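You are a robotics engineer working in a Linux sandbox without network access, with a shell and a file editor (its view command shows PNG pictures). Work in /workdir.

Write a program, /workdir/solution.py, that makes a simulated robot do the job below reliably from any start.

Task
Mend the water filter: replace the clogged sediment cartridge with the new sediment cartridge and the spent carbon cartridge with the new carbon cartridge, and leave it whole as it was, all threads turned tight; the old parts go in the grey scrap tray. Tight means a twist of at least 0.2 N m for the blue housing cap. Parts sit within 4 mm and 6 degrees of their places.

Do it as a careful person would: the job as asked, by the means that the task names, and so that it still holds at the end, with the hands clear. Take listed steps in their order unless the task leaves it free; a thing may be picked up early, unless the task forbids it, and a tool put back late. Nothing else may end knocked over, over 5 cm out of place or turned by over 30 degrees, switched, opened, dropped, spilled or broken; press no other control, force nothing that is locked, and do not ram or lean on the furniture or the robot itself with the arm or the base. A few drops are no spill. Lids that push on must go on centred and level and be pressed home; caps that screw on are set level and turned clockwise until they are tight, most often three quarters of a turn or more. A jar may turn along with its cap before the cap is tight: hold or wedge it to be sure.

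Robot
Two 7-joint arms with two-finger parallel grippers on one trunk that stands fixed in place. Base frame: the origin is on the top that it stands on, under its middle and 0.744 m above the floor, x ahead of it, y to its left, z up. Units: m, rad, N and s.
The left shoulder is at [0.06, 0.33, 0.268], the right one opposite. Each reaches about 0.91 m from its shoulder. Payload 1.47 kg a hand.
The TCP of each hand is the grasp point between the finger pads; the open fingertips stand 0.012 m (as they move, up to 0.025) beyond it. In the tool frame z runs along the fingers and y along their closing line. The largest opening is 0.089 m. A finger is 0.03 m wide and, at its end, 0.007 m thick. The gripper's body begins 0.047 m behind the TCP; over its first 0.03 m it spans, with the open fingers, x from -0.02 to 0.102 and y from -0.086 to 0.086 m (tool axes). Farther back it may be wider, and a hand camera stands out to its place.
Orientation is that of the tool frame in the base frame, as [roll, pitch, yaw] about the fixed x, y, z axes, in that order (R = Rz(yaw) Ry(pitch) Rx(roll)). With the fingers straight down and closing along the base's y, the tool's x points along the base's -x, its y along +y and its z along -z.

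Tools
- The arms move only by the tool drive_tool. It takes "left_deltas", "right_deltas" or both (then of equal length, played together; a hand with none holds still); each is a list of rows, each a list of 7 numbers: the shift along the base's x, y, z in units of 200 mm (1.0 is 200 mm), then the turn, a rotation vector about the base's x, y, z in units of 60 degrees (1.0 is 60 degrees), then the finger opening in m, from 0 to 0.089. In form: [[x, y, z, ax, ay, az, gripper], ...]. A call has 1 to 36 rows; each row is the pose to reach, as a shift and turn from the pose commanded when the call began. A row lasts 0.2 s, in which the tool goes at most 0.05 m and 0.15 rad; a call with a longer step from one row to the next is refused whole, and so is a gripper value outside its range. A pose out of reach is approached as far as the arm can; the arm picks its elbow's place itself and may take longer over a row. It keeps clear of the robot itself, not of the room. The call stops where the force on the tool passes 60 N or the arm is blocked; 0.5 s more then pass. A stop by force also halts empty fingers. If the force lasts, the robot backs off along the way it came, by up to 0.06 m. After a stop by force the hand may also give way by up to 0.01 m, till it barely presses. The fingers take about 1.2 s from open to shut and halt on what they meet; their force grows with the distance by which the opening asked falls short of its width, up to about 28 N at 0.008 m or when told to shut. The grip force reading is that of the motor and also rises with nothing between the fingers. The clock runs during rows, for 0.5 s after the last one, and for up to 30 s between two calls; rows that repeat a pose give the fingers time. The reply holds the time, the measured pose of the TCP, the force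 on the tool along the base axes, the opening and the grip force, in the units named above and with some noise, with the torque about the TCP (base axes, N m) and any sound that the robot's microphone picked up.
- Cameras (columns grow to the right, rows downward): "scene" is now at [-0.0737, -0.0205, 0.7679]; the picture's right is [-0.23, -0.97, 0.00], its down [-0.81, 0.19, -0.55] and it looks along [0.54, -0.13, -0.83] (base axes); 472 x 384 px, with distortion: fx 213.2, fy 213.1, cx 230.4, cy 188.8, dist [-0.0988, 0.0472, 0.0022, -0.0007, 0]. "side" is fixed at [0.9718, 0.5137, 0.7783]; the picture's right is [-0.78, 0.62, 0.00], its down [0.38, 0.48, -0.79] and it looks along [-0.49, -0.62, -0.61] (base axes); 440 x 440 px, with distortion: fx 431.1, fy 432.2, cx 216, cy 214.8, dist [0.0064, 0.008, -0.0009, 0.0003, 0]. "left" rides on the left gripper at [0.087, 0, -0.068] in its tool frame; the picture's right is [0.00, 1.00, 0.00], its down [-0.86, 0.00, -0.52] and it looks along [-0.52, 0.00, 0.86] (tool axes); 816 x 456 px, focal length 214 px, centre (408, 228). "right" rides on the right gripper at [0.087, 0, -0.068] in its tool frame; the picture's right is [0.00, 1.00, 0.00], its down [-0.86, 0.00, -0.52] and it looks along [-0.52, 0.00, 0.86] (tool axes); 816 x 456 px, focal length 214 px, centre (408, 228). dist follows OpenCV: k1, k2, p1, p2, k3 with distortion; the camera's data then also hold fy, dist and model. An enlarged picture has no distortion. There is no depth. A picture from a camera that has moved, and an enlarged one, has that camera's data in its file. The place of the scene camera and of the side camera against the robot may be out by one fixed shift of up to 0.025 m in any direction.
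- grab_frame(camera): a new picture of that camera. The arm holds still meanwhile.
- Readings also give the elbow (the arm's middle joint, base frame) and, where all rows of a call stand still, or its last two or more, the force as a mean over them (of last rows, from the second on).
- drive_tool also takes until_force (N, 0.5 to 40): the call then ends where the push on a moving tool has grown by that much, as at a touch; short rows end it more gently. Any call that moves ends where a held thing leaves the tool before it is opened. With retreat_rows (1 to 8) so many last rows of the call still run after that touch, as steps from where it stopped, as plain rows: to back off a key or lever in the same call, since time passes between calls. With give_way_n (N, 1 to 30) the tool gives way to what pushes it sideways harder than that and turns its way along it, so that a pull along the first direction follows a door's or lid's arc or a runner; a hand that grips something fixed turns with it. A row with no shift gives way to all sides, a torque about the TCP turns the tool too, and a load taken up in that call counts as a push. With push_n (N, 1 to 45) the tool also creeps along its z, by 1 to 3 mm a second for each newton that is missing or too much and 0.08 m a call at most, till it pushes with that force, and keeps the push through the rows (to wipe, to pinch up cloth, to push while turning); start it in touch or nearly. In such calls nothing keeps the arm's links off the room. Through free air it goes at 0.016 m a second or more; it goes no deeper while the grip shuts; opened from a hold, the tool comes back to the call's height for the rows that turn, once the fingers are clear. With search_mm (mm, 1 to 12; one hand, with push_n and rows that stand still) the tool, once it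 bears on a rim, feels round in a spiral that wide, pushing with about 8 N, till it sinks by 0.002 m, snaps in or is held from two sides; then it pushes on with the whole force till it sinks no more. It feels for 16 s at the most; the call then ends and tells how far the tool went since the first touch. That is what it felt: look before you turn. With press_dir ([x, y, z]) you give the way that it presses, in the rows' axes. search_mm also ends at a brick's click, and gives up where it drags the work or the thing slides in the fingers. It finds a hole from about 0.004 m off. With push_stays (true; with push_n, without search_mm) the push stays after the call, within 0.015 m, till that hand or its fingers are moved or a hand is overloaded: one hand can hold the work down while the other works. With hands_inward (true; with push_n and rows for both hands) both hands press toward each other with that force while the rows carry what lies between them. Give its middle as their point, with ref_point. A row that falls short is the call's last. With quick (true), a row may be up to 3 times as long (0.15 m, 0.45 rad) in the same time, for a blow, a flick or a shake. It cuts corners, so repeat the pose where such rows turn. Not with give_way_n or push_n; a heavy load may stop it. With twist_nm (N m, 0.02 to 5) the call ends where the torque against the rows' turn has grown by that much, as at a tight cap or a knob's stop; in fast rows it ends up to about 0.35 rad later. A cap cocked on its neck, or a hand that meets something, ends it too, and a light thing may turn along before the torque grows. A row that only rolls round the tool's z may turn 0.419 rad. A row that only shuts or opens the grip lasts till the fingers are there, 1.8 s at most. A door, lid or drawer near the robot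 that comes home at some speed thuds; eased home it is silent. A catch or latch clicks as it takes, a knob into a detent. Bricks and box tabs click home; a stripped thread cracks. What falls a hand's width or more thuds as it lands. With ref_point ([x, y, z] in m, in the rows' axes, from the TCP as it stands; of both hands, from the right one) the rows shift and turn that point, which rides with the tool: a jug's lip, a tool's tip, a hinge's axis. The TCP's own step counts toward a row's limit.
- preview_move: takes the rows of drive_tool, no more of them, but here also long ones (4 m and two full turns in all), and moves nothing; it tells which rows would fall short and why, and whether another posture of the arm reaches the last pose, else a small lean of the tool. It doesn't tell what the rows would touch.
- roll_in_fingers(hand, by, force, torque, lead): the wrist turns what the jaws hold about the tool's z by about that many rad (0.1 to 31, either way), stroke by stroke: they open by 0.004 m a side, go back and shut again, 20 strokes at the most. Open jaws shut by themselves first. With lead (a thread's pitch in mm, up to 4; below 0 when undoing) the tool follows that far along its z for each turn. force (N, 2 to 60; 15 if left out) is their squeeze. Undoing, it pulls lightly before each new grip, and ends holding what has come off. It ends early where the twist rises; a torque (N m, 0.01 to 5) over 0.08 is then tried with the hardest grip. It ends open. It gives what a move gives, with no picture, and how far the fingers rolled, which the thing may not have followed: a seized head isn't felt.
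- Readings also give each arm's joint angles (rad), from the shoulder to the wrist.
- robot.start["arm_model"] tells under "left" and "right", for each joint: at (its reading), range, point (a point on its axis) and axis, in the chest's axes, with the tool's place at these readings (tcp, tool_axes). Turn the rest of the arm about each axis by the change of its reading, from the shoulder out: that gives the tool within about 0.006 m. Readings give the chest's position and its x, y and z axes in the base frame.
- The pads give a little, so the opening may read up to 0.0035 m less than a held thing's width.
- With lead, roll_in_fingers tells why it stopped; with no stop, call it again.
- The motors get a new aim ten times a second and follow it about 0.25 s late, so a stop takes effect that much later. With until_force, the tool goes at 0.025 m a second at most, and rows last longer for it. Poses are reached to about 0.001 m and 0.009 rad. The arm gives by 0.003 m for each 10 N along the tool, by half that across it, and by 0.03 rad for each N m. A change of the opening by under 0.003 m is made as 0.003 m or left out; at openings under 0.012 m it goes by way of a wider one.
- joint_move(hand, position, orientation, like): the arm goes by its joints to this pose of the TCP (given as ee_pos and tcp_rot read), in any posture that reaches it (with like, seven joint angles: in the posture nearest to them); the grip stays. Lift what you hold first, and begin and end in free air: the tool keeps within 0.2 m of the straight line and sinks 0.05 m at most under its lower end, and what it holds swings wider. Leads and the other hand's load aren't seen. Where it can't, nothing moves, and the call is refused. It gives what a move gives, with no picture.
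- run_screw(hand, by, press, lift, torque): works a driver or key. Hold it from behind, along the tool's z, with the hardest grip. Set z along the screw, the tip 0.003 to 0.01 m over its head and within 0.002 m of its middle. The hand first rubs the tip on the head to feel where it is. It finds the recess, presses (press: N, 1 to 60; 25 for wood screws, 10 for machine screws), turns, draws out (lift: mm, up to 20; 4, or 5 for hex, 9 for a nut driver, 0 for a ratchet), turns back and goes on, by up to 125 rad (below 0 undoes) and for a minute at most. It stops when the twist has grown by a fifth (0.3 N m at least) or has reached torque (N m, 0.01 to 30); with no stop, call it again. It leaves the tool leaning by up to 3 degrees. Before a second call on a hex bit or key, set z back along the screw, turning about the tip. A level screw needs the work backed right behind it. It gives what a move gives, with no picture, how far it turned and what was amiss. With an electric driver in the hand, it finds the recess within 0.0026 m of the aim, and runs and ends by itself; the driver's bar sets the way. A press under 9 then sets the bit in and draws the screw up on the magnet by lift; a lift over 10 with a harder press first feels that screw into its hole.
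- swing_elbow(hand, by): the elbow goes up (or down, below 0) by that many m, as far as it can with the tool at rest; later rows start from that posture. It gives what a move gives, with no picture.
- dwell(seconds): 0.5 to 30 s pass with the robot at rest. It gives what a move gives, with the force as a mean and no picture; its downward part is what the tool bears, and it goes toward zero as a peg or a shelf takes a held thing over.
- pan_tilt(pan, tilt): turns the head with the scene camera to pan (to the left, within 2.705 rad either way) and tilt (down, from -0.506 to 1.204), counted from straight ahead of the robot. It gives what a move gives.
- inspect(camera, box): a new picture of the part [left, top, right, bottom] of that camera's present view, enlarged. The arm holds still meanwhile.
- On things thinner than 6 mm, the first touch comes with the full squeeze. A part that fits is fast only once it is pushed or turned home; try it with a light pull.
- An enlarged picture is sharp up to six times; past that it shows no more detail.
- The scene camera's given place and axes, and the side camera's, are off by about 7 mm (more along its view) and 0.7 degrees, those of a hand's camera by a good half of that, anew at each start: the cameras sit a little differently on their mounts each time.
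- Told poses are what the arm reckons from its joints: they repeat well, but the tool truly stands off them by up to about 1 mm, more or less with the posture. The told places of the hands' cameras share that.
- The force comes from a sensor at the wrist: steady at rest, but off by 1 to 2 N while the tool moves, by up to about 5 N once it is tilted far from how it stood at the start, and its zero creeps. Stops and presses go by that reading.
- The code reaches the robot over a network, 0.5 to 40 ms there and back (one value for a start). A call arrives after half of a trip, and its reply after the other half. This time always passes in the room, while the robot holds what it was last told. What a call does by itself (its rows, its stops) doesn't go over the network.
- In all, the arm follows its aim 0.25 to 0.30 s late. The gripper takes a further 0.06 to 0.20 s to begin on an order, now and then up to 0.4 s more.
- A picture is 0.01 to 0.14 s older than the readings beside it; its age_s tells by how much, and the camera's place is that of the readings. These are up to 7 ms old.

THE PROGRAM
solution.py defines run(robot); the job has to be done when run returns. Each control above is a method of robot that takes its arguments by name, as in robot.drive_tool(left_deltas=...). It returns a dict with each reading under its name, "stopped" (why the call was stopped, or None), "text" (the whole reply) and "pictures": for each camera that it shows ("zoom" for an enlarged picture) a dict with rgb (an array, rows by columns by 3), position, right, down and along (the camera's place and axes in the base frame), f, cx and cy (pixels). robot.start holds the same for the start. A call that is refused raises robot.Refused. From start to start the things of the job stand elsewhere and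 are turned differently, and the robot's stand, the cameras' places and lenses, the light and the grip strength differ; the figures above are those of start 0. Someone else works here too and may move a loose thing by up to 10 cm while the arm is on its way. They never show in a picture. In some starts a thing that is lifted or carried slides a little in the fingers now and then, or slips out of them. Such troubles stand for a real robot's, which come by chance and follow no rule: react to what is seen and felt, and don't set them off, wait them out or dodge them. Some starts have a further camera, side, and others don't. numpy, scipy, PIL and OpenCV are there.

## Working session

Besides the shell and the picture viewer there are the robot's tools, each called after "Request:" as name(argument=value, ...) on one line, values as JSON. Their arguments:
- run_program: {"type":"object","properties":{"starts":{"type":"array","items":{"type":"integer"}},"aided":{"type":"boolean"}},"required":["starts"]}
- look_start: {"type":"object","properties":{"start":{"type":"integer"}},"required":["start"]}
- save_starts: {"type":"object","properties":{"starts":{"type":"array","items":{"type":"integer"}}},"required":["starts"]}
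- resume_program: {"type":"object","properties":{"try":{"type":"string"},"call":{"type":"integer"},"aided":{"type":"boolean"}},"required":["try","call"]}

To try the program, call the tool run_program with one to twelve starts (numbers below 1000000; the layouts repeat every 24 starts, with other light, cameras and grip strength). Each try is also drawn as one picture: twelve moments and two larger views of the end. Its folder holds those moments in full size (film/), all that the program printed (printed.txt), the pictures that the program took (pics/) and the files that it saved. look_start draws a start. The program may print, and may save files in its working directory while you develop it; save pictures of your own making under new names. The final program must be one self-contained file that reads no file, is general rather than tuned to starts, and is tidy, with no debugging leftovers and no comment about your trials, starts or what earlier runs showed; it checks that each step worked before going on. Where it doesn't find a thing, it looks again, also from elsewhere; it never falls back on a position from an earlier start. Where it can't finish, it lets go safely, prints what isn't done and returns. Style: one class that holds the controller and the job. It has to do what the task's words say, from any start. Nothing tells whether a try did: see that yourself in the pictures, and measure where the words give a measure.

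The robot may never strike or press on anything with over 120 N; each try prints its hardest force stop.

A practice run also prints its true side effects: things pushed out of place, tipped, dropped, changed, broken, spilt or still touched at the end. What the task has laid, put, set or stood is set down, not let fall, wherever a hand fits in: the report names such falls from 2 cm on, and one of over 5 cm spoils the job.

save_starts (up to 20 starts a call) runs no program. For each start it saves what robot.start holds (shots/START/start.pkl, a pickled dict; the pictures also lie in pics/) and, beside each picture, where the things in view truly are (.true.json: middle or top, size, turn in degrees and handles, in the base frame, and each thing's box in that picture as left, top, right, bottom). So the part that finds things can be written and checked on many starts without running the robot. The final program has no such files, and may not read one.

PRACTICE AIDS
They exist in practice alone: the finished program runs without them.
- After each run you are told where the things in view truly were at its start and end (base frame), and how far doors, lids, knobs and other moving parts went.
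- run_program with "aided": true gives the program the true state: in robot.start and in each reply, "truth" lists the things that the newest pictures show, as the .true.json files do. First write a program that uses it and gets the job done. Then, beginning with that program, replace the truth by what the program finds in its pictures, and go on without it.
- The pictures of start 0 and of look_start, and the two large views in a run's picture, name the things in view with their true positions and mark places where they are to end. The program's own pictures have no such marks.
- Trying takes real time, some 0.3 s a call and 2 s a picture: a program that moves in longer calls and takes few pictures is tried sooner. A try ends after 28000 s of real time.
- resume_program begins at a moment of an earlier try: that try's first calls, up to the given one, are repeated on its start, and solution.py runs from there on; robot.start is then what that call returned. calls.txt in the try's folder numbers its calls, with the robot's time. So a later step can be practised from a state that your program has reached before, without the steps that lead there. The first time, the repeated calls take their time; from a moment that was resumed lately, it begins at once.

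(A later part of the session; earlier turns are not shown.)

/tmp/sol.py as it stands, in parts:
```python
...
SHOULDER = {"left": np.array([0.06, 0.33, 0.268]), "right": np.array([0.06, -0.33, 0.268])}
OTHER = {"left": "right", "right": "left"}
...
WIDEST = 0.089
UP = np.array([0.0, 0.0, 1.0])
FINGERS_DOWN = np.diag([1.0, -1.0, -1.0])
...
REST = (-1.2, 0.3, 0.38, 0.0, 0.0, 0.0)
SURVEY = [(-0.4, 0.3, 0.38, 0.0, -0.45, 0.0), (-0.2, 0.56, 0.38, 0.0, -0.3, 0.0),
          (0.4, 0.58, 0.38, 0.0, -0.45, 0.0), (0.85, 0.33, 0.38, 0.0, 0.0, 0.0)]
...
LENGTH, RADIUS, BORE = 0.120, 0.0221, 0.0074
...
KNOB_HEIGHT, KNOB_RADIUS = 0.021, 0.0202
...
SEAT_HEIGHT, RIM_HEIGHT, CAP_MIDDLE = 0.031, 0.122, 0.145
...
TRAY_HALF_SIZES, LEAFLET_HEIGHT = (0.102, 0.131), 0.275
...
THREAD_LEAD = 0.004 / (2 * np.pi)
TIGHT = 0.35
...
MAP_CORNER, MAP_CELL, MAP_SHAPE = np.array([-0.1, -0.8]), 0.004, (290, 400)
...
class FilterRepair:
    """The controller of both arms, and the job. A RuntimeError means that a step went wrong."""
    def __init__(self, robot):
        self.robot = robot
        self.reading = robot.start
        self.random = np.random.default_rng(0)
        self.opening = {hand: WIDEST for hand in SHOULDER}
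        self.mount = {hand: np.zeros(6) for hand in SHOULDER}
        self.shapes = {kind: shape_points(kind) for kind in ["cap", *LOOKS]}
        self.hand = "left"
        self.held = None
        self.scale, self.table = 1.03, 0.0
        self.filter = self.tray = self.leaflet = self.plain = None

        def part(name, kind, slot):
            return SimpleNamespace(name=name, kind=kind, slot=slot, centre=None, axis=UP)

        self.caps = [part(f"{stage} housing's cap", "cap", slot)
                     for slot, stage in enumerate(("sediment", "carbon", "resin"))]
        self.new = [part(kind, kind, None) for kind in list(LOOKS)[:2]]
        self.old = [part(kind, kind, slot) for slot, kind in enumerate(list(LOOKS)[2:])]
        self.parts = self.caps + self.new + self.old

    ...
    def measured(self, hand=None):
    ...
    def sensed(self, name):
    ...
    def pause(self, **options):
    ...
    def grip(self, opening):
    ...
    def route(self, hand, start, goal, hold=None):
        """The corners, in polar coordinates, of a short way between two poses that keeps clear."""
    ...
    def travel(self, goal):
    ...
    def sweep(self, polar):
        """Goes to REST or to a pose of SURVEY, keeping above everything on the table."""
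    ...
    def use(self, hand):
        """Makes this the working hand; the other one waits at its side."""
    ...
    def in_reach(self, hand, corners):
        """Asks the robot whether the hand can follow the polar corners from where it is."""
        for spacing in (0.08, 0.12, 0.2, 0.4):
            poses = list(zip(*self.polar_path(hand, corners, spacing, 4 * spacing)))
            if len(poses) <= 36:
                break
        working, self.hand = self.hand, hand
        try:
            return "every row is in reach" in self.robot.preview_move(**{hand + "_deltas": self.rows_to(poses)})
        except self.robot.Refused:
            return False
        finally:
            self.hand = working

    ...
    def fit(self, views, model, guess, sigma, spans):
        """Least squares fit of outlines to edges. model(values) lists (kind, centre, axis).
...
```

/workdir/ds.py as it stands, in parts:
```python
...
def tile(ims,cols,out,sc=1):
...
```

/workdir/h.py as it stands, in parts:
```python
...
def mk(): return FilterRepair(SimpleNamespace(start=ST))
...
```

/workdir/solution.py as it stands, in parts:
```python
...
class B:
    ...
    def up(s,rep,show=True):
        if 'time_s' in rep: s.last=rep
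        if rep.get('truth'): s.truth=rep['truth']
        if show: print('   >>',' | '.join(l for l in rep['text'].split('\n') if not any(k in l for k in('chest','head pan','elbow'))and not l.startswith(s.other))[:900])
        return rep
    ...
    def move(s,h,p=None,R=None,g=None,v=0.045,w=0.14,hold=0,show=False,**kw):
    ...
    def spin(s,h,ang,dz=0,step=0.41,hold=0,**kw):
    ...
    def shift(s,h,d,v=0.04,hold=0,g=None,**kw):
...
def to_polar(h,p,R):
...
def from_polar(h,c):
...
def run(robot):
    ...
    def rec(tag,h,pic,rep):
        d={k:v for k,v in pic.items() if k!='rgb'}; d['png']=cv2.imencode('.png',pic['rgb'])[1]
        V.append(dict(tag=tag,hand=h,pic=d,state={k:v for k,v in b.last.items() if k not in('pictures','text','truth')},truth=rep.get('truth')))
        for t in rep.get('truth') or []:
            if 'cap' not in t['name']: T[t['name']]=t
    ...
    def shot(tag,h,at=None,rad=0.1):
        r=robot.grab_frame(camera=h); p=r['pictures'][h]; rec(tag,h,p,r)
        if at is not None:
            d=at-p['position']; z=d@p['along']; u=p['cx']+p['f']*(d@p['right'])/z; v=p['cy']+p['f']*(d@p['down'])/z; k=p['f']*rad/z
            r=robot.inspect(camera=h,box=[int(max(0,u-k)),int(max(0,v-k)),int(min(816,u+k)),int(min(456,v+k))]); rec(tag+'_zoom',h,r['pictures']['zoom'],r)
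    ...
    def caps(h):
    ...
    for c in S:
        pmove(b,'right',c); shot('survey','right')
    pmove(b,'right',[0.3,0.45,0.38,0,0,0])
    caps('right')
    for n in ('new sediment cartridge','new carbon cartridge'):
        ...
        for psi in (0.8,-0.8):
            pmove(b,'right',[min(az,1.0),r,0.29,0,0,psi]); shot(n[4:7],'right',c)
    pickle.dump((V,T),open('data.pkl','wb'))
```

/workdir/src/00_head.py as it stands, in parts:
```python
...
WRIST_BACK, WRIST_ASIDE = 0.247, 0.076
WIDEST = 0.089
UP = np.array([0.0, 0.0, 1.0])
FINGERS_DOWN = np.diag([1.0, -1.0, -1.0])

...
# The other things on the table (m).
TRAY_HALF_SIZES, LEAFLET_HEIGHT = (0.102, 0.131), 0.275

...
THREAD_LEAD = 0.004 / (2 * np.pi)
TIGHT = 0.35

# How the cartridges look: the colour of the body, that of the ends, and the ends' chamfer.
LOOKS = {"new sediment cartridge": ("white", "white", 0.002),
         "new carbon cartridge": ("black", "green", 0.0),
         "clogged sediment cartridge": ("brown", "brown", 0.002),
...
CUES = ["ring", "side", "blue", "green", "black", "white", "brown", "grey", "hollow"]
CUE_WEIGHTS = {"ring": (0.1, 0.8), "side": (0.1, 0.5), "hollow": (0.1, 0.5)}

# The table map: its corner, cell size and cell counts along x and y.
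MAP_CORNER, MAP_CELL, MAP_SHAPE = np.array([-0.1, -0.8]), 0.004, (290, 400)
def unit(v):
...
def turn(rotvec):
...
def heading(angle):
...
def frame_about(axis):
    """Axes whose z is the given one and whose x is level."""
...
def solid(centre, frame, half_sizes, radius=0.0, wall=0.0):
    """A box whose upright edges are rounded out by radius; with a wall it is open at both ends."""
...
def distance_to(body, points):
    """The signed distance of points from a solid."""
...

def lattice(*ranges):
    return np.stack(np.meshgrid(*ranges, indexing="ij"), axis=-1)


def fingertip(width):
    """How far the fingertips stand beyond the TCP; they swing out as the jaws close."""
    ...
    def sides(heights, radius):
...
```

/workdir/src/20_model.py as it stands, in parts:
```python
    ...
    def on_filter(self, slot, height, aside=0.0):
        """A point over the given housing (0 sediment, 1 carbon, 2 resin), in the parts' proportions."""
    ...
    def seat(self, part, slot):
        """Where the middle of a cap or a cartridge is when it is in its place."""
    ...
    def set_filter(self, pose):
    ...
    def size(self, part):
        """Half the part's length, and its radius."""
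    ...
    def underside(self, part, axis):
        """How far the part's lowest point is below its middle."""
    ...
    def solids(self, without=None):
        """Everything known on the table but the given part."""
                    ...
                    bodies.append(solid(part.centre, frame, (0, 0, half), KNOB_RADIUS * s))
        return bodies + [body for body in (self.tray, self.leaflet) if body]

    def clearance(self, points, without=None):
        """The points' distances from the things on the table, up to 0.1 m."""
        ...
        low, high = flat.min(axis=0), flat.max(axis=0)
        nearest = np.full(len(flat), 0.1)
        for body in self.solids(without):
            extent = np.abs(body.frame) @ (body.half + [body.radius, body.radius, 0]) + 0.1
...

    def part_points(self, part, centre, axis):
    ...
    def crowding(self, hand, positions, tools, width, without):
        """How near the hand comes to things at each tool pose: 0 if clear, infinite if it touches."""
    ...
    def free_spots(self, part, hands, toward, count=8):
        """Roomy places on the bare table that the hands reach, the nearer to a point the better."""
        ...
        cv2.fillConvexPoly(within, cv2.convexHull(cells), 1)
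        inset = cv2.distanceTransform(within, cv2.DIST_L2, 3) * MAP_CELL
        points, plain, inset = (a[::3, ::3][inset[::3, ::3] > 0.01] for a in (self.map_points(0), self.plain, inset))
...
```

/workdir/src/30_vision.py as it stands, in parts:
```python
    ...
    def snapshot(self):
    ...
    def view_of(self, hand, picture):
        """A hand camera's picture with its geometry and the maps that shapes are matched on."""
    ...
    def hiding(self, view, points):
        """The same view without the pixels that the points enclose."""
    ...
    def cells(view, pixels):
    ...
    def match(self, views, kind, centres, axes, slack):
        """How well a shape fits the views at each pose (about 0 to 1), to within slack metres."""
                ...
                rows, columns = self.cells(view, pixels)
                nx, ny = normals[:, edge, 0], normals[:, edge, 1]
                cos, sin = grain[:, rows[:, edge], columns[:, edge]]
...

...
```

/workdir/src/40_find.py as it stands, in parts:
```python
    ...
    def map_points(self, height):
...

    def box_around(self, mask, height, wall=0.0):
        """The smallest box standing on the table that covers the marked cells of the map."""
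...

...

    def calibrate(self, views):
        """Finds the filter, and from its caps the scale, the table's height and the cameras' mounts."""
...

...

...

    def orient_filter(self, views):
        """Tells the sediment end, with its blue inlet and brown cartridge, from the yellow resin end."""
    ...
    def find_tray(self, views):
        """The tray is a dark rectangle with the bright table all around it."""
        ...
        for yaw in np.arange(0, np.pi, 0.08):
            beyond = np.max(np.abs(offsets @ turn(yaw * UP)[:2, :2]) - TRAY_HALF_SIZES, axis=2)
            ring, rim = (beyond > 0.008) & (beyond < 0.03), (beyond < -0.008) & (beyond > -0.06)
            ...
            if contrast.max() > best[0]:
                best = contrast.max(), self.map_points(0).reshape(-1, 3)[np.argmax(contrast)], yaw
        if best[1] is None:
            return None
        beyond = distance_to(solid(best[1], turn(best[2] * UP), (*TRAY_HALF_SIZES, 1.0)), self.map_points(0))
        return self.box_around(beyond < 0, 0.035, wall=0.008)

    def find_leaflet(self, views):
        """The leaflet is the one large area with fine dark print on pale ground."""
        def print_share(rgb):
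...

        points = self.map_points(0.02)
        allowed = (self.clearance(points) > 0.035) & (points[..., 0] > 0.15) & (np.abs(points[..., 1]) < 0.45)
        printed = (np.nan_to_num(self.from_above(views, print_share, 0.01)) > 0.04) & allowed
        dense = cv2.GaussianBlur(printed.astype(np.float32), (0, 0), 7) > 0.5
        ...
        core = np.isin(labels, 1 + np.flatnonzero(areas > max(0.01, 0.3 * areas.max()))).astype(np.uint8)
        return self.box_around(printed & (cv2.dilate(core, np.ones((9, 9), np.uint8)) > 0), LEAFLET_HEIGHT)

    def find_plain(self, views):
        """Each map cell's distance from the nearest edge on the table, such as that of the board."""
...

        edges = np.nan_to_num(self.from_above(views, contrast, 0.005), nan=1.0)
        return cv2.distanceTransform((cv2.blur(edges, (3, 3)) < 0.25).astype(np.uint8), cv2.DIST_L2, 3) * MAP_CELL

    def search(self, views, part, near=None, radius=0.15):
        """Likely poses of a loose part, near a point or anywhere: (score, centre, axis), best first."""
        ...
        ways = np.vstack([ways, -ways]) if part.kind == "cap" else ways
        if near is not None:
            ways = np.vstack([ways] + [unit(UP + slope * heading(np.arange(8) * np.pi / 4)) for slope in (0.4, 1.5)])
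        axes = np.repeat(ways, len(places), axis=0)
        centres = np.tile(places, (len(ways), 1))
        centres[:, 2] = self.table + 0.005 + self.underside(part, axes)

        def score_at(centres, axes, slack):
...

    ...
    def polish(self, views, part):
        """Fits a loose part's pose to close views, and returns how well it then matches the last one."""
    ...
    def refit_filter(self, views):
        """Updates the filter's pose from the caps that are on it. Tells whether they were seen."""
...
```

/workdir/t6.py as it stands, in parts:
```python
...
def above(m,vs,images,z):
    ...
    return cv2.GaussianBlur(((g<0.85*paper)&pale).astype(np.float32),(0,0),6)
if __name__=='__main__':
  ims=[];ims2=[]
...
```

View /workdir/v/a.png

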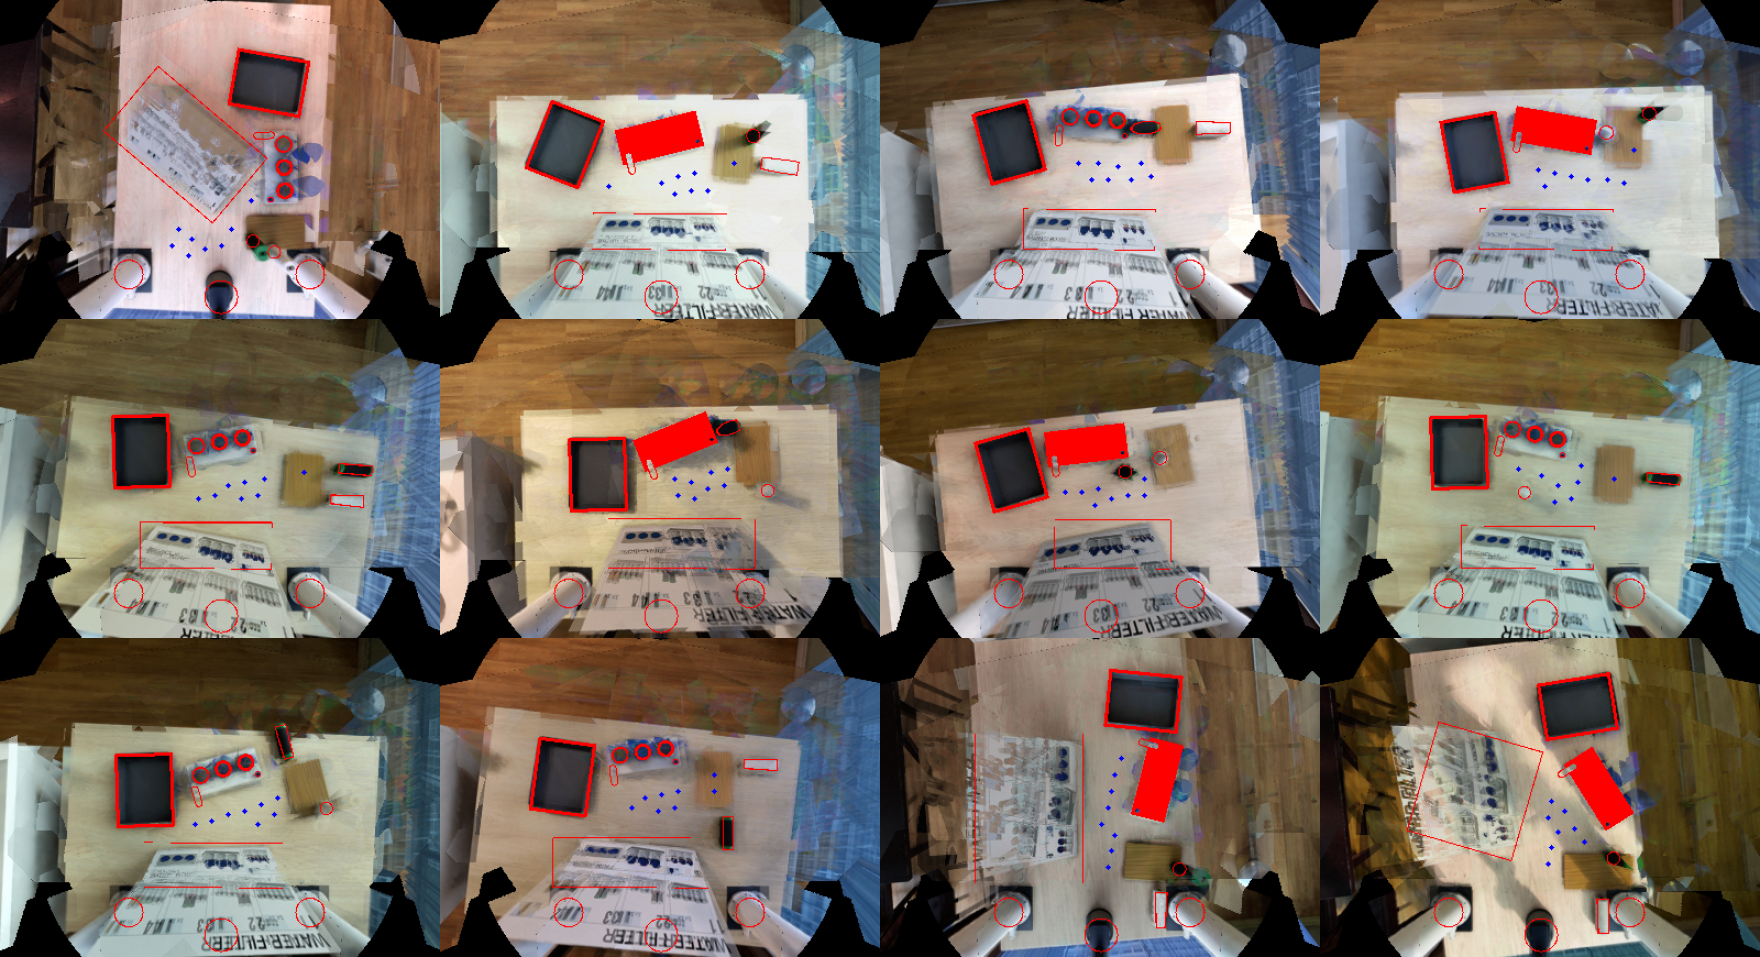

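```bash
cd /workdir && cat > ed.py <<'E'
def sub(f,*pairs):
    f='/workdir/src/'+[x for x in __import__('os').listdir('/workdir/src') if x.startswith(f)][0]
    s=open(f).read()
    for a,b in zip(pairs[::2],pairs[1::2]):
        assert s.count(a)==1,(s.count(a),a)
        s=s.replace(a,b)
    open(f,'w').write(s)
def meth(f,name,new):
    import re
    f='/workdir/src/'+[x for x in __import__('os').listdir('/workdir/src') if x.startswith(f)][0]
    s=open(f).read(); a=s.index('    def '+name+'(')
    m=re.search(r'\n\n(    def |    @|    # ---|\ndef |\Z)',s[a:]); b=a+m.start()+2
    open(f,'w').write(s[:a]+(new.strip('\n')+'\n\n' if new else '')+s[b:])
E
python3 - <<'E'
import sys; sys.path.insert(0,'/workdir')
from ed import *
meth('40','box_around','')
sub('40','''        if best[1] is None:
            return None
        beyond = distance_to(solid(best[1], turn(best[2] * UP), (*TRAY_HALF_SIZES, 1.0)), self.map_points(0))
        return self.box_around(beyond < 0, 0.035, wall=0.008)
''','''        return None if best[1] is None else solid(best[1], turn(best[2] * UP), TRAY_HALF_SIZES, wall=0.012)
''','- TRAY_HALF_SIZES, axis=2)','- TRAY_HALF_SIZES[:2], axis=2)','self.map_points(0).reshape(-1, 3)[np.argmax(contrast)]','self.map_points(TRAY_HALF_SIZES[2]).reshape(-1, 3)[np.argmax(contrast)]',
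'''"""The leaflet is the one large area with fine dark print on pale ground."""''','''"""Each map cell's distance from the leaflet: the one large area of fine print on pale ground."""''',
'(points[..., 0] > 0.15) & (np.abs(points[..., 1]) < 0.45)\n','''(points[..., 0] > 0.1) & (np.abs(points[..., 1]) < 0.45)
        for shoulder in SHOULDER.values():
            allowed &= np.linalg.norm((points - shoulder)[..., :2], axis=2) > 0.14
''',
'''        return self.box_around(printed & (cv2.dilate(core, np.ones((9, 9), np.uint8)) > 0), LEAFLET_HEIGHT)
''','''        hull = cv2.convexHull(cv2.findNonZero(printed * cv2.dilate(core, np.ones((7, 7), np.uint8))))
        area = cv2.fillConvexPoly(np.zeros(MAP_SHAPE, np.uint8), hull, 1)
        return cell_distances(area == 0) - cell_distances(area == 1)
''',
'cv2.distanceTransform((cv2.blur(edges, (3, 3)) < 0.25).astype(np.uint8), cv2.DIST_L2, 3) * MAP_CELL','cell_distances(cv2.blur(edges, (3, 3)) < 0.25)',
'''        if near is not None:
            ways = np.vstack([ways] + [unit(UP + slope * heading(np.arange(8) * np.pi / 4)) for slope in (0.4, 1.5)])
        axes = np.repeat(ways, len(places), axis=0)
        centres = np.tile(places, (len(ways), 1))
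        centres[:, 2] = self.table + 0.005 + self.underside(part, axes)
''','''        leaning = [unit(UP + slope * heading(np.arange(16) * np.pi / 8)) for slope in (0.35, 0.9, 2.2)]
        ways = np.vstack([ways, *leaning])
        axes = np.repeat(ways, len(places), axis=0)
        centres = np.tile(places, (len(ways), 1))
        centres[:, 2] = self.table + 0.005 + self.underside(part, axes)
        rests = (axes[:, 2] % 1 == 0) | (np.abs(self.clearance(centres + 0.04 * axes, part) - 0.02) < 0.025)
        centres, axes = centres[rests], axes[rests]
''')
sub('00','TRAY_HALF_SIZES, LEAFLET_HEIGHT = (0.102, 0.131), 0.275','TRAY_HALF_SIZES, LEAFLET_HEIGHT = (0.102, 0.131, 0.018), 0.275',
'def lattice(*ranges):','''def cell_distances(mask):
    """For each cell of the map, how far it is from the nearest one outside the mask."""
    return cv2.distanceTransform(mask.astype(np.uint8), cv2.DIST_L2, 5) * MAP_CELL


def lattice(*ranges):''','WIDEST = 0.089\n','WIDEST = 0.089\nHAND_CAMERA = np.array([0.087, 0.0, -0.068])\n',
'CUE_WEIGHTS = {"ring": (0.1, 0.8), "side": (0.1, 0.5), "hollow": (0.1, 0.5)}\n','CUE_WEIGHTS = {"ring": (0.1, 0.8), "side": (0.1, 0.5), "hollow": (0.1, 0.5)}\nRECOGNISED = 0.2\n')
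sub('20','return bodies + [body for body in (self.tray, self.leaflet) if body]','return bodies + [self.tray] if self.tray else bodies',
'''        nearest = np.full(len(flat), 0.1)
''','''        cells = np.clip(((flat[:, :2] - MAP_CORNER) / MAP_CELL + 0.5).astype(int), 0, np.array(MAP_SHAPE) - 1)
        nearest = np.minimum(np.maximum(self.leaflet[tuple(cells.T)], flat[:, 2] - self.table - LEAFLET_HEIGHT), 0.1)
''','cv2.distanceTransform(within, cv2.DIST_L2, 3) * MAP_CELL','cell_distances(within)')
sub('10','''        self.filter = self.tray = self.leaflet = self.plain = None
''','''        self.filter = self.tray = None
        self.leaflet = self.plain = np.ones(MAP_SHAPE)
''')
sub('30','''                nx, ny = normals[:, edge, 0]''','''                if kind != "cap":
                    seen &= view.colours[0, rows, columns] < 0.9
                nx, ny = normals[:, edge, 0]''')
E
cat > src/50_look.py <<'E'
    # ------------------------------------------------------------------ going to look

    def scan(self, swing=0.0):
        """Pictures of the whole table from both hands; swing turns the cameras to other viewpoints."""
        views = []
        for hand, poses in ((self.hand, SURVEY[::-1]), (OTHER[self.hand], SURVEY)):
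            self.use(hand)
            self.opening[hand] = WIDEST
            for polar in poses:
                self.sweep((*polar[:5], swing))
                views.append(self.snapshot())
        return views

    def survey(self):
        """Finds the filter, the tray, the leaflet and the new cartridges."""
        views = [self.view_of(hand, self.robot.start["pictures"][hand]) for hand in SHOULDER]
        self.hand = max(SHOULDER, key=lambda hand: self.measured(hand)[0][1] * SHOULDER[hand][1])
        self.use(OTHER[self.hand])
        for swing in (0.0, 1.2, -1.2):
            views = views[-2:] + self.scan(swing)
            if self.calibrate(views):
                self.orient_filter(views)
                self.tray = self.find_tray(views)
            if self.tray:
                break
        else:
            raise RuntimeError("the filter and the tray were not found")
        self.leaflet, self.plain = self.find_leaflet(views), self.find_plain(views)
        for part in self.new[::-1]:
            _, part.centre, part.axis = self.search(views, part)[0]

    def look(self, target, offsets):
        """Pictures of a point from above, with the camera about so far to its sides."""
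        away = {hand: np.linalg.norm((target - shoulder)[:2]) for hand, shoulder in SHOULDER.items()}
        if not self.held:
            self.use(self.hand if away[self.hand] < 0.66 else min(away, key=away.get))
            self.opening[self.hand] = WIDEST
        views = []
        for offset in sorted(offsets, key=lambda offset: -offset @ (self.measured()[0] - target)):
            self.travel(self.viewpoint(target, (target + offset) * [1, 1, 0] + (0.27 + 0.5 * target[2]) * UP))
            views.append(self.without_load(self.snapshot()))
        return views

    def viewpoint(self, target, eye):
        """A tool pose that is clear, has the camera near the eye point, and shows the target."""
        x, y, _ = eye - SHOULDER[self.hand]
        choices = lattice([0, 0.04, 0.08, 0.13, 0.2, -0.06, -0.12], [0, 0.05, 0.1, 0.16], [0, -0.4],
                          np.linspace(-2.2, 2.2, 9)).reshape(-1, 4)
        polar = np.zeros((len(choices), 6))
        polar[:, 0], polar[:, 4:] = np.arctan2(y, x), choices[:, 2:]
        tools = from_polar(self.hand, polar)[1]
        eyes = eye - choices[:, :1] * heading(np.arctan2(y, x)) + choices[:, 1:2] * UP
        positions = eyes - tools @ HAND_CAMERA
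        sight = np.einsum("ni,nij->nj", unit(target - eyes), tools)
        ray = target + np.linspace(0.25, 0.9, 8)[:, None, None] * (eyes - target)
        gaps = np.min(self.gaps(self.hand, positions, tools, WIDEST, self.held), axis=0)
        cost = (np.linalg.norm(eyes - eye, axis=1) / 0.06 + self.strain(self.hand, positions, tools)
                + 20 * np.maximum(np.abs(sight[:, 0] + (0.1 if self.held else 0.3)) - 0.2, 0) + sight[:, 1] ** 2
                + 2 * (self.clearance(ray).min(axis=0) < 0.005) + (np.maximum(0.045 - gaps, 0) / 0.01) ** 2
                + 50 * np.maximum(0.2 - np.linalg.norm((positions - SHOULDER[self.hand])[:, :2], axis=1), 0))
        return positions[np.argmin(cost)], tools[np.argmin(cost)]

    def without_load(self, view):
        if not self.held:
            return view
        position, tool = self.measured()
        return self.hiding(view, position + self.part_points(self.held.part, self.held.centre, self.held.axis) @ tool.T)

    def look_at_filter(self, slot):
        """Measures the filter's place anew from two sides. Returns the pictures."""
        for _ in range(3):
            across = 0.07 * heading(self.filter[2] + np.pi / 2)
            target = self.on_filter(0.5 + slot / 2, CAP_MIDDLE)
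            views = self.look(target, [across, -across])
            if self.refit_filter(views) and np.linalg.norm(self.on_filter(0.5 + slot / 2, CAP_MIDDLE) - target) < 0.03:
                return views
        raise RuntimeError("the filter was not found again")

    def look_at_part(self, part):
        """Measures a loose part's pose, following it if it was moved. Returns the pictures, or None."""
        for _ in range(3):
            if abs(part.axis[2]) > 0.9:
                side = 0.08 * unit(np.cross(UP, part.centre - SHOULDER[self.hand]))
                offsets = [side, -side]
            else:
                along = 0.17 * unit(part.axis * [1, 1, 0])
                side = 0.5 * np.cross(UP, along)
                offsets = [along, -along, max(side, -side, key=lambda side: self.clearance(part.centre + side, part))]
            views = self.look(part.centre, offsets)
            score, centre, axis = self.search(views, part, part.centre)[0]
            if score > RECOGNISED:
                same = np.linalg.norm(centre - part.centre) < 0.04 and abs(axis @ part.axis) > 0.8
                part.centre, part.axis = centre, axis
                if same:
                    self.polish(views, part)
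                    return views
        return None

    def locate(self, part):
        """Finds a loose part where it last was, or else anywhere on the table. Returns close pictures."""
        views = self.look_at_part(part)
        for swing in (0.0, 1.2):
            if views:
                break
            guesses = self.search(self.scan(swing), part)
            while guesses and not views and guesses[0][0] > 0.6 * RECOGNISED:
                _, part.centre, part.axis = first = guesses[0]
                guesses = [guess for guess in guesses[:6] if np.linalg.norm(guess[1] - first[1]) > 0.1]
                views = self.look_at_part(part)
        if not views:
            raise RuntimeError(f"the {part.name} is nowhere to be seen")
        return views

E
cat > src/60_handle.py <<'E'
    # ------------------------------------------------------------------ choosing how to carry a part

    def hold_of(self, part, lean, bite, end=1):
        """The part's pose in the tool, gripped bite metres deep at one end with the tool leaning."""
        half, radius = self.size(part)
        width = 2 * (KNOB_RADIUS * self.scale if part.kind == "cap" and bite < KNOB_HEIGHT else radius)
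        outward = -np.array([np.sin(lean), 0.0, np.cos(lean)])
        inset = bite - 0.009 * np.cos(lean) - 0.015 * abs(np.sin(lean))
        centre = (fingertip(width) - 0.009) * UP - (half - inset) * outward
        return SimpleNamespace(part=part, width=width, centre=centre, axis=end * outward)

    def holds(self, part):
        """The ways to hold the part as it rests: (cost, hold, its axis in the room)."""
        if part.kind == "cap" and part.axis[2] > 0.9:
            choices = [(0.0, 0.0, KNOB_BITE * self.scale, 1)]
        elif part.kind == "cap":
            end = -1 if part.axis[2] < -0.5 else 1
            choices = [(0.0, lean, 0.052 if end > 0 else 0.04, end) for lean in (-1.0, -0.8, -0.5, 0.5, 0.8, 1.0)]
        elif part.axis[2] > 0.99:
            bite = (SEAT_HEIGHT + LENGTH - RIM_HEIGHT) * self.scale - 0.004
            choices = [(2 * abs(lean), lean, bite, 1) for lean in (0.0, -0.2, 0.2, -0.4, 0.4, -0.55, 0.55)]
        else:
            choices = [(30 * (0.06 - bite), lean, bite, 1) for lean in (0.0, -0.5, 0.5, -0.8, 0.8, -1.05, 1.05)
                       for bite in (0.058, 0.036, 0.026)]
        axes = [part.axis, -part.axis] if part.kind != "cap" and abs(part.axis[2]) < 0.3 else [part.axis]
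        return [(cost, self.hold_of(part, *style), axis) for cost, *style in choices for axis in axes]

    @staticmethod
    def tool_poses(hold, centre, axis, count=24):
        """The tool poses all round an axis that put the held part at a place."""
        in_tool = np.column_stack([unit(np.cross([0, 1, 0], hold.axis)), [0, 1, 0], hold.axis])
        tools = frame_about(axis) @ turn(np.arange(count)[:, None] * UP * 2 * np.pi / count) @ in_tool.T
        return centre - tools @ hold.centre, tools

    def rated_poses(self, hand, hold, centre, axis, rise):
        """The usable tool poses for gripping or leaving a part at a place: (cost, pose, opening)."""
        positions, tools = self.tool_poses(hold, centre, axis, 24 if abs(axis[2]) > 0.9 else 48)
        strain = np.maximum(*(self.strain(hand, positions + up * UP, tools) for up in (0, rise)))
        positions, tools, strain = (a[np.isfinite(strain)] for a in (positions, tools, strain))
        if not len(strain):
            return []
        strain += self.crowding(hand, positions, tools, hold.width, hold.part) / 2
        rated = []
        for play, penalty in ((0.024, 0.0), (0.012, 0.7)):
            opening = min(hold.width + play, WIDEST)
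            cost = strain + penalty + self.crowding(hand, positions, tools, opening, hold.part) / 2
            rated += [(c, pose, opening) for c, pose in zip(cost, zip(positions, tools)) if np.isfinite(c)]
        return sorted(rated, key=lambda option: option[0])

    def rise_for(self, part, slot):
        """How far a part has to be lifted to come clear of its housing, or of the table and the tray."""
        if slot is None:
            return 0.05
        return 0.02 + self.scale * (0.04 if part.kind == "cap" else RIM_HEIGHT - SEAT_HEIGHT)

    def placings(self, hand, hold, goals):
        """The best ways to leave the held part at one of the goals: (cost, pose, opening, goal)."""
        options = []
        for goal in sorted(goals, key=lambda goal: goal.cost):
            if len(options) > 3 and goal.cost > min(option[0] for option in options):
                break
            rated = self.rated_poses(hand, hold, goal.centre, goal.axis, self.rise_for(hold.part, goal.slot))
            options += [(cost + goal.cost, pose, opening, goal) for cost, pose, opening in rated[:9:4]]
        return sorted(options, key=lambda option: option[0])

    def way_through(self, poses, holds):
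        """Whether the working hand can go from where it is through the poses, with these loads."""
        corners = []
        for start, goal, hold in zip([self.measured(), *poses], poses, holds):
            near = np.linalg.norm((goal[0] - start[0])[:2]) < 0.03 and np.allclose(goal[1], start[1], atol=0.05)
            leg = [to_polar(self.hand, pose) for pose in (start, goal)] if near else self.route(self.hand, start, goal, hold)
            if leg is None:
                return False
            corners += leg
        return self.in_reach(self.hand, corners)

    def plan(self, part, goals):
        """Chooses the hand and the grasp for taking a part to one of the goals, or returns None."""
        options = []
        for hand, (cost, hold, axis) in itertools.product(SHOULDER, self.holds(part)):
            grasps = self.rated_poses(hand, hold, part.centre, axis, self.rise_for(part, part.slot))[:9:4]
            places = self.placings(hand, hold, goals)[:3:2] if grasps else []
            options += [(cost + grasp[0] + place[0] + 0.5 * (hand != self.hand), hand, hold, grasp, place)
                        for grasp in grasps for place in places]
        options.sort(key=lambda option: option[0])
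        for _, hand, hold, (_, grasp, opening), (_, place, _, goal) in options[:6] + options[6:60:4]:
            self.use(hand)
            lifted = grasp[0] + self.rise_for(part, part.slot) * UP, grasp[1]
            risen = place[0] + self.rise_for(part, goal.slot) * UP, place[1]
            if self.way_through([self.stand_off(grasp), grasp, lifted, risen, place], [None] * 3 + [hold] * 2):
                return SimpleNamespace(hold=hold, grasp=grasp, opening=opening)
        return None

    # ------------------------------------------------------------------ carrying a part

    @staticmethod
    def stand_off(pose, distance=0.065):
        """The pose from which the open fingers slide down over a part."""
        position, tool = pose
        return position + distance * unit(UP - tool[2, 1] * tool[:, 1]), tool

    def nearest_pose(self, hold, centre, axis, tool):
        """Of the tool poses that put a held part at a place, the one turned most like the given axes."""
        if hold.part.kind != "cap" and axis @ tool @ hold.axis < 0:
            axis = -axis
        positions, tools = self.tool_poses(hold, centre, axis, 360)
        best = np.argmax(np.sum(tools * tool, axis=(1, 2)))
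        return positions[best], tools[best]

    def close_on(self, hold, pose):
        """Goes from the stand-off down to the grasp and shuts the fingers on the part."""
        self.move(*self.stand_off(pose, np.linalg.norm(pose[0] - self.measured()[0])))
        if self.move(*pose, step=0.005, until_force=5) and np.linalg.norm(self.measured()[0] - pose[0]) > 0.008:
            raise RuntimeError(f"the fingers met something on the way to the {hold.part.name}")
        self.grip(0.0)
        if abs(self.sensed("width") - hold.width) > 0.006:
            raise RuntimeError(f"the fingers missed the {hold.part.name}")

    def pick(self, plan, views):
        """Takes the part, after a last look at it from just above."""
        hold, part = plan.hold, plan.hold.part
        self.opening[self.hand] = WIDEST
        self.travel(self.stand_off(plan.grasp))
        views = views + [self.snapshot()]
        before = part.centre
        if part.slot is None:
            seen = self.polish(views, part) > 0.6 * RECOGNISED
        else:
            seen = self.refit_filter(views)
        if not seen or np.linalg.norm(part.centre - before) > 0.012:
            raise RuntimeError(f"the {part.name} is not where it was")
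        self.opening[self.hand] = plan.opening
        self.close_on(hold, self.nearest_pose(hold, part.centre, part.axis, plan.grasp[1]))
        self.lift(hold)

    def lift(self, hold):
        """Lifts the gripped part clear, away from anything that it leans on."""
        part = hold.part
        hold.seen = self.slide_of(self.snapshot(), hold, np.zeros(3))
        self.held = hold
        rise = self.rise_for(part, part.slot) * (UP - 0.6 * part.axis[2] * part.axis * [1, 1, 0])
        position, tool = self.measured()
        slot, part.slot = part.slot, None
        if self.move(position + 0.015 * unit(rise), step=0.005, until_force=9):
            part.slot, self.held = slot, None
            self.move(position)
            raise RuntimeError(f"the {part.name} is stuck")
        self.move(position + rise, tool, step=0.015)
        foot = tool[2] @ hold.centre
        self.check_hold()
        if foot - tool[2] @ hold.centre > 0.005:
            self.shift((foot - tool[2] @ hold.centre) * UP)

    def slide_of(self, view, hold, expected):
        """How far the held part seems to be from its hold: along the tool's x and z, and tilted."""
        position, tool = self.measured()

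        def poses(slides):
            axes = turn(slides[:, 2:] * [0, 1, 0]) @ hold.axis
            pivot = fingertip(hold.width) * UP / 2
            centres = pivot + turn(slides[:, 2:] * [0, 1, 0]) @ (hold.centre - pivot) + slides[:, [0, 2, 1]] * [1, 0, 1]
            return position + centres @ tool.T, axes @ tool.T

        def model(slide):
            return [(hold.part.kind, *(a[0] for a in poses(slide[None])))]

        slides = expected + lattice(np.arange(-0.016, 0.017, 0.004), np.arange(-0.015, 0.026, 0.004),
                                    np.arange(-0.8, 0.81, 0.06)).reshape(-1, 3)
        best = slides[np.argmax(self.match([view], hold.part.kind, *poses(slides), 0.005))]
        fits = [self.fit([view], model, guess, np.array([0.003, 0.003, 0.04]), (0.004, 0.002, 0.001))
                for guess in (expected, best)]
        return fits[1][0] if fits[1][1] > fits[0][1] + 0.1 else fits[0][0]

    def check_hold(self):
        """Looks whether the load has slid in the fingers, and corrects the hold. Returns the picture."""
        hold, view = self.held, self.snapshot()
        slide = self.slide_of(view, hold, hold.seen) - hold.seen
        if np.linalg.norm(slide * [1, 1, 0.08]) > 0.0015:
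            pivot, swing = fingertip(hold.width) * UP / 2, turn(slide[2] * np.array([0, 1, 0]))
            hold.centre = pivot + swing @ (hold.centre - pivot) + [slide[0], 0, slide[1]]
            hold.axis = swing @ hold.axis
        return self.without_load(view)

    def carry_to(self, goals):
        """Carries the load to above the best goal. Returns the goal, the tool pose there and the opening."""
        hold = self.held
        for _, pose, opening, goal in self.placings(self.hand, hold, goals)[:8]:
            risen = pose[0] + self.rise_for(hold.part, goal.slot) * UP, pose[1]
            if self.way_through([risen, pose], [hold] * 2):
                break
        else:
            raise RuntimeError(f"the {hold.part.name} cannot be taken to its place")
        self.travel(risen)
        self.check_hold()
        return goal, self.nearest_pose(hold, goal.centre, goal.axis, pose[1]), opening

    def lower(self, pose, depth=0.012):
        """Lowers the load until it bears, at most depth below the pose. Returns its height over the pose."""
        position, tool = pose
        for _ in range(2):
            self.move(np.append(position[:2], self.measured()[0][2]), tool, step=0.01)
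        for height, step in ((0.012, 0.005), (-depth, 0.0012)):
            if self.measured()[0][2] > position[2] + height and self.move(
                    position + height * UP, tool, step=step, until_force=3.5):
                break
        return self.measured()[0][2] - position[2]

    def let_go(self, opening):
        """Opens the fingers and draws them clear of the part."""
        position, tool = self.measured()
        if self.held:
            self.held.part.centre, self.held.part.axis = position + tool @ self.held.centre, tool @ self.held.axis
        self.held = None
        self.grip(opening)
        self.move(*self.stand_off((position, tool)), step=0.015)

    def set_down(self, goals):
        """Stands the load on the table or in the tray."""
        _, pose, opening = self.carry_to(goals)
        height = self.lower(pose, 0.02)
        if not -0.018 < height < 0.022:
            raise RuntimeError(f"the {self.held.part.name} did not come to rest where it should")
        self.let_go(opening)

E
cat > src/70_job.py <<'E'
    # ------------------------------------------------------------------ goals

    def goal(self, part, foot, cost=0.0, axis=UP):
        return SimpleNamespace(centre=foot + self.underside(part, axis) * UP, axis=axis, slot=None, cost=cost)

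    def table_goals(self, part, hands, toward):
        """Places to stand a part on; a cap that is upside down is first laid on its side."""
        axes = heading(np.arange(6) * np.pi / 3) if part.kind == "cap" and part.axis[2] < -0.5 else [UP]
        return [self.goal(part, *spot, axis) for spot in self.free_spots(part, hands, toward) for axis in axes]

    def tray_goals(self, part):
        goals = []
        for x, y in itertools.product((-0.045, 0.0, 0.045), (-0.075, -0.045, 0.045, 0.075)):
            foot = self.tray.centre + self.tray.frame @ [x, y, 0.004 - self.tray.half[2]]
            room = self.clearance(foot + 0.02 * UP, part)
            if room > self.size(part)[1] + 0.015:
                goals.append(self.goal(part, foot, 30 * max(0.07 - room, 0)))
        return goals

    def slot_goals(self, part, slot):
        return [SimpleNamespace(centre=self.seat(part, slot), axis=UP, slot=slot, cost=0.0)]

    def nearest_hand(self, point):
        return min(SHOULDER, key=lambda hand: np.linalg.norm((point - SHOULDER[hand])[:2]))

    def take(self, part, goals):
        """Picks a part up so that it can go to one of the goals, standing it elsewhere first if need be."""
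        for _ in range(5):
            views = self.locate(part) if part.slot is None else self.look_at_filter(part.slot)
            plan = self.plan(part, goals) if part.axis[2] > 0.99 else None
            if plan:
                return self.pick(plan, views)
            self.restand(part, views, goals[0].centre)
        raise RuntimeError(f"the {part.name} cannot be held the right way")

    def restand(self, part, views, toward):
        """Stands a part on a free spot, if possible one that suits the hand nearest to a point."""
        first = self.nearest_hand(part.centre)
        for hands, near in (([first, self.nearest_hand(toward)], (toward + part.centre) / 2), ([first], part.centre)):
            goals = self.table_goals(part, hands, near)
            plan = self.plan(part, goals)
            if plan:
                self.pick(plan, views)
                return self.set_down(goals)
        raise RuntimeError(f"no hand can grip the {part.name} where it is")

    # ------------------------------------------------------------------ threads

    def roll(self):
        return to_polar(self.hand, self.measured())[5]

    def grip_cap(self, cap, roll):
        """Grips the knob of a cap that is on its housing, with the wrist at the given roll."""
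        self.use(self.hand if np.linalg.norm((cap.centre - SHOULDER[self.hand])[:2]) < 0.645
                 else self.nearest_hand(cap.centre))
        views = self.look_at_filter(cap.slot)
        hold = self.holds(cap)[0][1]
        azimuth = to_polar(self.hand, (cap.centre, FINGERS_DOWN))[0]
        tool = turn((azimuth + roll) * UP) @ FINGERS_DOWN
        before = cap.centre
        self.travel(self.stand_off((cap.centre - tool @ hold.centre, tool), 0.04))
        if not self.refit_filter(views + [self.snapshot()]) or np.linalg.norm(cap.centre - before) > 0.012:
            raise RuntimeError("the filter is not where it was")
        self.opening[self.hand] = hold.width + 0.018
        self.close_on(hold, (cap.centre - tool @ hold.centre, tool))
        return hold

    def regrip(self, hold, roll):
        """Lets the knob go, turns the wrist back to the given roll and grips the knob again."""
        self.grip(hold.width + 0.014)
        self.spin(roll - self.roll(), 0.38)
        self.move(np.append(hold.part.centre[:2], self.measured()[0][2]))
        self.grip(0.0)
        if abs(self.sensed("width") - hold.width) > 0.006:
            raise RuntimeError(f"the fingers missed the {hold.part.name}")

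    def comes_away(self):
        """Pulls lightly on the gripped cap and tells whether it follows."""
        position, before = self.measured()[0], self.sensed("ft_force")[2]
        stopped = self.shift(0.004 * UP, step=0.001, until_force=6)
        if stopped or before - self.sensed("ft_force")[2] > 6:
            self.move(position)
            return False
        return True

    def unscrew(self, cap):
        """Unscrews a cap, stroke by stroke, and lifts it off."""
        hold = self.grip_cap(cap, -STROKE)
        self.spin(0.5, 0.04, rise=0.5 * THREAD_LEAD)
        for _ in range(6):
            angle = STROKE - self.roll()
            self.spin(angle, 0.14, cap.centre, angle * THREAD_LEAD)
            if self.comes_away():
                return self.lift(hold)
            self.regrip(hold, -STROKE)
        raise RuntimeError(f"the {cap.name} does not come off")

    def screw(self, hold):
        """Turns the gripped cap, which sits on its thread, clockwise until it is tight."""
        cap = hold.part
        for _ in range(8):
            while self.roll() > 0.05 - STROKE:
                angle = max(-STROKE - self.roll(), -1.7)
                if self.spin(angle, 0.05, cap.centre, angle * THREAD_LEAD, twist_nm=0.25):
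                    self.pause()
                    if self.sensed("wrist_torque")[2] > TIGHT:
                        return
            self.regrip(hold, STROKE)
        raise RuntimeError(f"the {cap.name} does not come tight")

    # ------------------------------------------------------------------ the job

    def open_housing(self, slot):
        cap = self.caps[slot]
        self.unscrew(cap)
        self.set_down(self.table_goals(cap, [self.hand], cap.centre))

    def scrap_old(self, slot):
        part = self.old[slot]
        self.take(part, self.tray_goals(part))
        self.set_down(self.tray_goals(part))

    def insert_new(self, slot):
        part = self.new[slot]
        self.take(part, self.slot_goals(part, slot))
        _, pose, opening = self.carry_to(self.slot_goals(part, slot))
        if abs(self.lower(pose)) > 0.006:
            raise RuntimeError(f"the {part.name} does not go into its housing")
        self.let_go(opening)
        part.slot = slot

    def close_housing(self, slot):
        cap = self.caps[slot]
        self.take(cap, self.slot_goals(cap, slot))
        _, pose, opening = self.carry_to(self.slot_goals(cap, slot))
        if self.lower((pose[0] + 0.007 * UP, pose[1])) > 0.005:
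            raise RuntimeError(f"the {cap.name} does not go onto its thread")
        hold, self.held, cap.slot = self.held, None, slot
        self.set_filter(self.filter)
        self.screw(hold)
        self.let_go(opening)

    def work(self):
        self.survey()
        for slot, part in enumerate(self.new):
            views = self.locate(part)
            if part.axis[2] < 0.99:
                self.restand(part, views, self.seat(part, slot))
        for slot in range(2):
            self.open_housing(slot)
            self.scrap_old(slot)
            self.insert_new(slot)
            self.close_housing(slot)
        self.sweep(REST)


def run(robot):
    FilterRepair(robot).work()
E
python3 - <<'E'
import sys; sys.path.insert(0,'/workdir')
from ed import *
sub('00','TIGHT = 0.35\n','TIGHT = 0.35\n\n# How deep a knob is gripped (m), and how far the wrist rolls to each side in a stroke (rad).\nKNOB_BITE, STROKE = 0.016, 2.3\n')
E
cat > dev.py <<'E'


# ---- dev hooks
import time as _time, pickle as _pickle, traceback as _tb
np.set_printoptions(linewidth=200, suppress=True, precision=4)
def _fmt(x):
    if isinstance(x, SimpleNamespace):
        d = vars(x)
        if 'name' in d: return f"<{x.name} {None if x.centre is None else np.round(x.centre,4)} {np.round(x.axis,2)}>"
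        if 'rgb' in d: return 'V'
        if 'width' in d: return f"hold({np.round(x.centre,4)},{np.round(x.axis,3)})"
        if 'grasp' in d: return f"plan({_fmt(x.hold)} open {x.opening:.3f} {_fmt(x.grasp)})"
        if 'cost' in d: return f"goal{np.round(x.centre,3)}"
        if 'half' in d: return f"solid{np.round(x.centre,3)}"
        return 'NS'
    if isinstance(x, (list, tuple)):
        return '[' + ','.join(_fmt(y) for y in x[:3]) + (f'..{len(x)}' if len(x) > 3 else '') + ']'
    if isinstance(x, np.ndarray): return str(np.round(x, 4)) if x.size < 7 else ('z' + str(np.round(x[:, 2], 2)) if x.shape == (3, 3) else 'A')
    if isinstance(x, (float, np.floating)): return '%.4f' % x
    if callable(x): return getattr(x, '__name__', 'f')
    return str(x)
class _Rob:
    def __init__(s, r): s.r = r; s.start = r.start; s.Refused = r.Refused; s.n = 0; s.V = []; s.job = None; s.T = {}
    def __getattr__(s, name):
        def f(**kw):
            rep = getattr(s.r, name)(**kw); s.n += 1; h = s.job.hand; pad = ' ' * s.job._d
            if name == 'preview_move':
                if 'every row is in reach' not in rep: print(pad + f'#{s.n} preview', rep['text'][:260].replace('\n', ' '))
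            elif 'time_s' in rep:
                o = {k: v for k, v in kw.items() if 'deltas' not in k}
                extra = [l for l in rep['text'].split('\n') if not l.startswith(('left', 'right', 'time_s', 'chest', 'head pan', 'stopped in'))]
                print(pad + f"#{s.n} . {h[0]} t{rep['time_s']} p{rep[h+'_ee_pos']} psi{to_polar(h,(np.array(rep[h+'_ee_pos']),Rotation.from_euler('xyz',rep[h+'_tcp_rot']).as_matrix()))[5]:.3f} F{rep[h+'_ft_force']} T{rep[h+'_wrist_torque']} w{rep[h+'_width']} g{rep[h+'_grasp_force']} ez{rep[h+'_elbow'][2]:.2f}", o or '', 'STOP ' + rep['stopped'][:110] if rep['stopped'] else '', extra[1:] or '')
            elif name == 'grab_frame':
                p = rep['pictures'][h]; d = {k: v for k, v in p.items() if k != 'rgb'}; d['png'] = cv2.imencode('.jpg', p['rgb'], [1, 96])[1]
                j = s.job
                st = {k: getattr(j, k) for k in ('mount', 'scale', 'table', 'filter', 'tray', 'parts', 'held', 'hand')}
                s.V.append(dict(n=s.n, tag='x', hand=h, pic=d, state={k: v for k, v in j.reading.items() if k not in ('pictures', 'text', 'truth')}, truth=rep.get('truth'), job=_pickle.dumps(st)))
                o = []
                for t in rep.get('truth') or []:
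                    if 'centre' in t:
                        key = (t['name'], tuple(t['centre']), t['tilt'])
                        if not any(k[0] == key[0] and np.abs(np.subtract(k[1], key[1])).max() < 0.0015 and abs(k[2] - key[2]) < 2 for k in s.T):
                            s.T[key] = 1; o.append(f"{t['name'][:12]}{t['centre']}y{t['yaw']:.0f}t{t['tilt']}")
                print(pad + f'#{s.n} pic', 'TRUE ' + ' '.join(o) if o else '')
            return rep
        return f
def _wrap(name):
    g = getattr(FilterRepair, name)
    def f(self, *a, **k):
        big = name in _BIG
        if big: print(' ' * self._d + f'> {name}', *map(_fmt, a))
        self._d += 1; t = _time.process_time()
        try: r = g(self, *a, **k)
        except RuntimeError as e:
            if not hasattr(e, 'told'): print(' ' * self._d + f'!! {name}: {e}'); e.told = 1
            raise
        finally: self._d -= 1
        if not big: print(' ' * self._d + f'= {name}', *[_fmt(x) for x in a if not isinstance(x, list)], '->', _fmt(r), f'{self.filter}' if 'filter' in name else '', f's{self.scale:.3f} z{self.table:.4f}' if name == 'calibrate' else '', '(%.1fs)' % (_time.process_time() - t))
        return r
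    f.__name__ = name
    setattr(FilterRepair, name, f)
_BIG = 'survey locate take restand unscrew screw open_housing scrap_old insert_new close_housing pick set_down recover nudge prepare inspect tighten'.split()
for _n in _BIG + 'calibrate orient_filter find_tray search polish refit_filter plan slide_of lower comes_away carry_to in_slot score_of'.split():
    if hasattr(FilterRepair, _n): _wrap(_n)
def run(robot):
    r = _Rob(robot); j = r.job = FilterRepair(r); j._d = 0; t = _time.time()
    try: (_exp if '_exp' in globals() else FilterRepair.work)(j)
    except Exception: print('EXC', _tb.format_exc()[-900:])
    _pickle.dump((r.V, dict(leaflet=j.leaflet, plain=j.plain)), open('data.pkl', 'wb'))
    print('\n' * 1500 + ' ' * 3000)
    print('END sim', j.reading['time_s'], 'wall %.0f' % (_time.time() - t), 'calls', r.n)
E
cat > mk.sh <<'E'
#!/bin/bash
cd /workdir; cat src/*.py > final.py; if [ "$1" = final ]; then cp final.py solution.py; else cat final.py dev.py $1 > solution.py; fi; python3 -c "import ast;ast.parse(open('solution.py').read())"; wc -l final.py
E
chmod +x mk.sh; ./mk.sh
```

```text
1370 final.py
```

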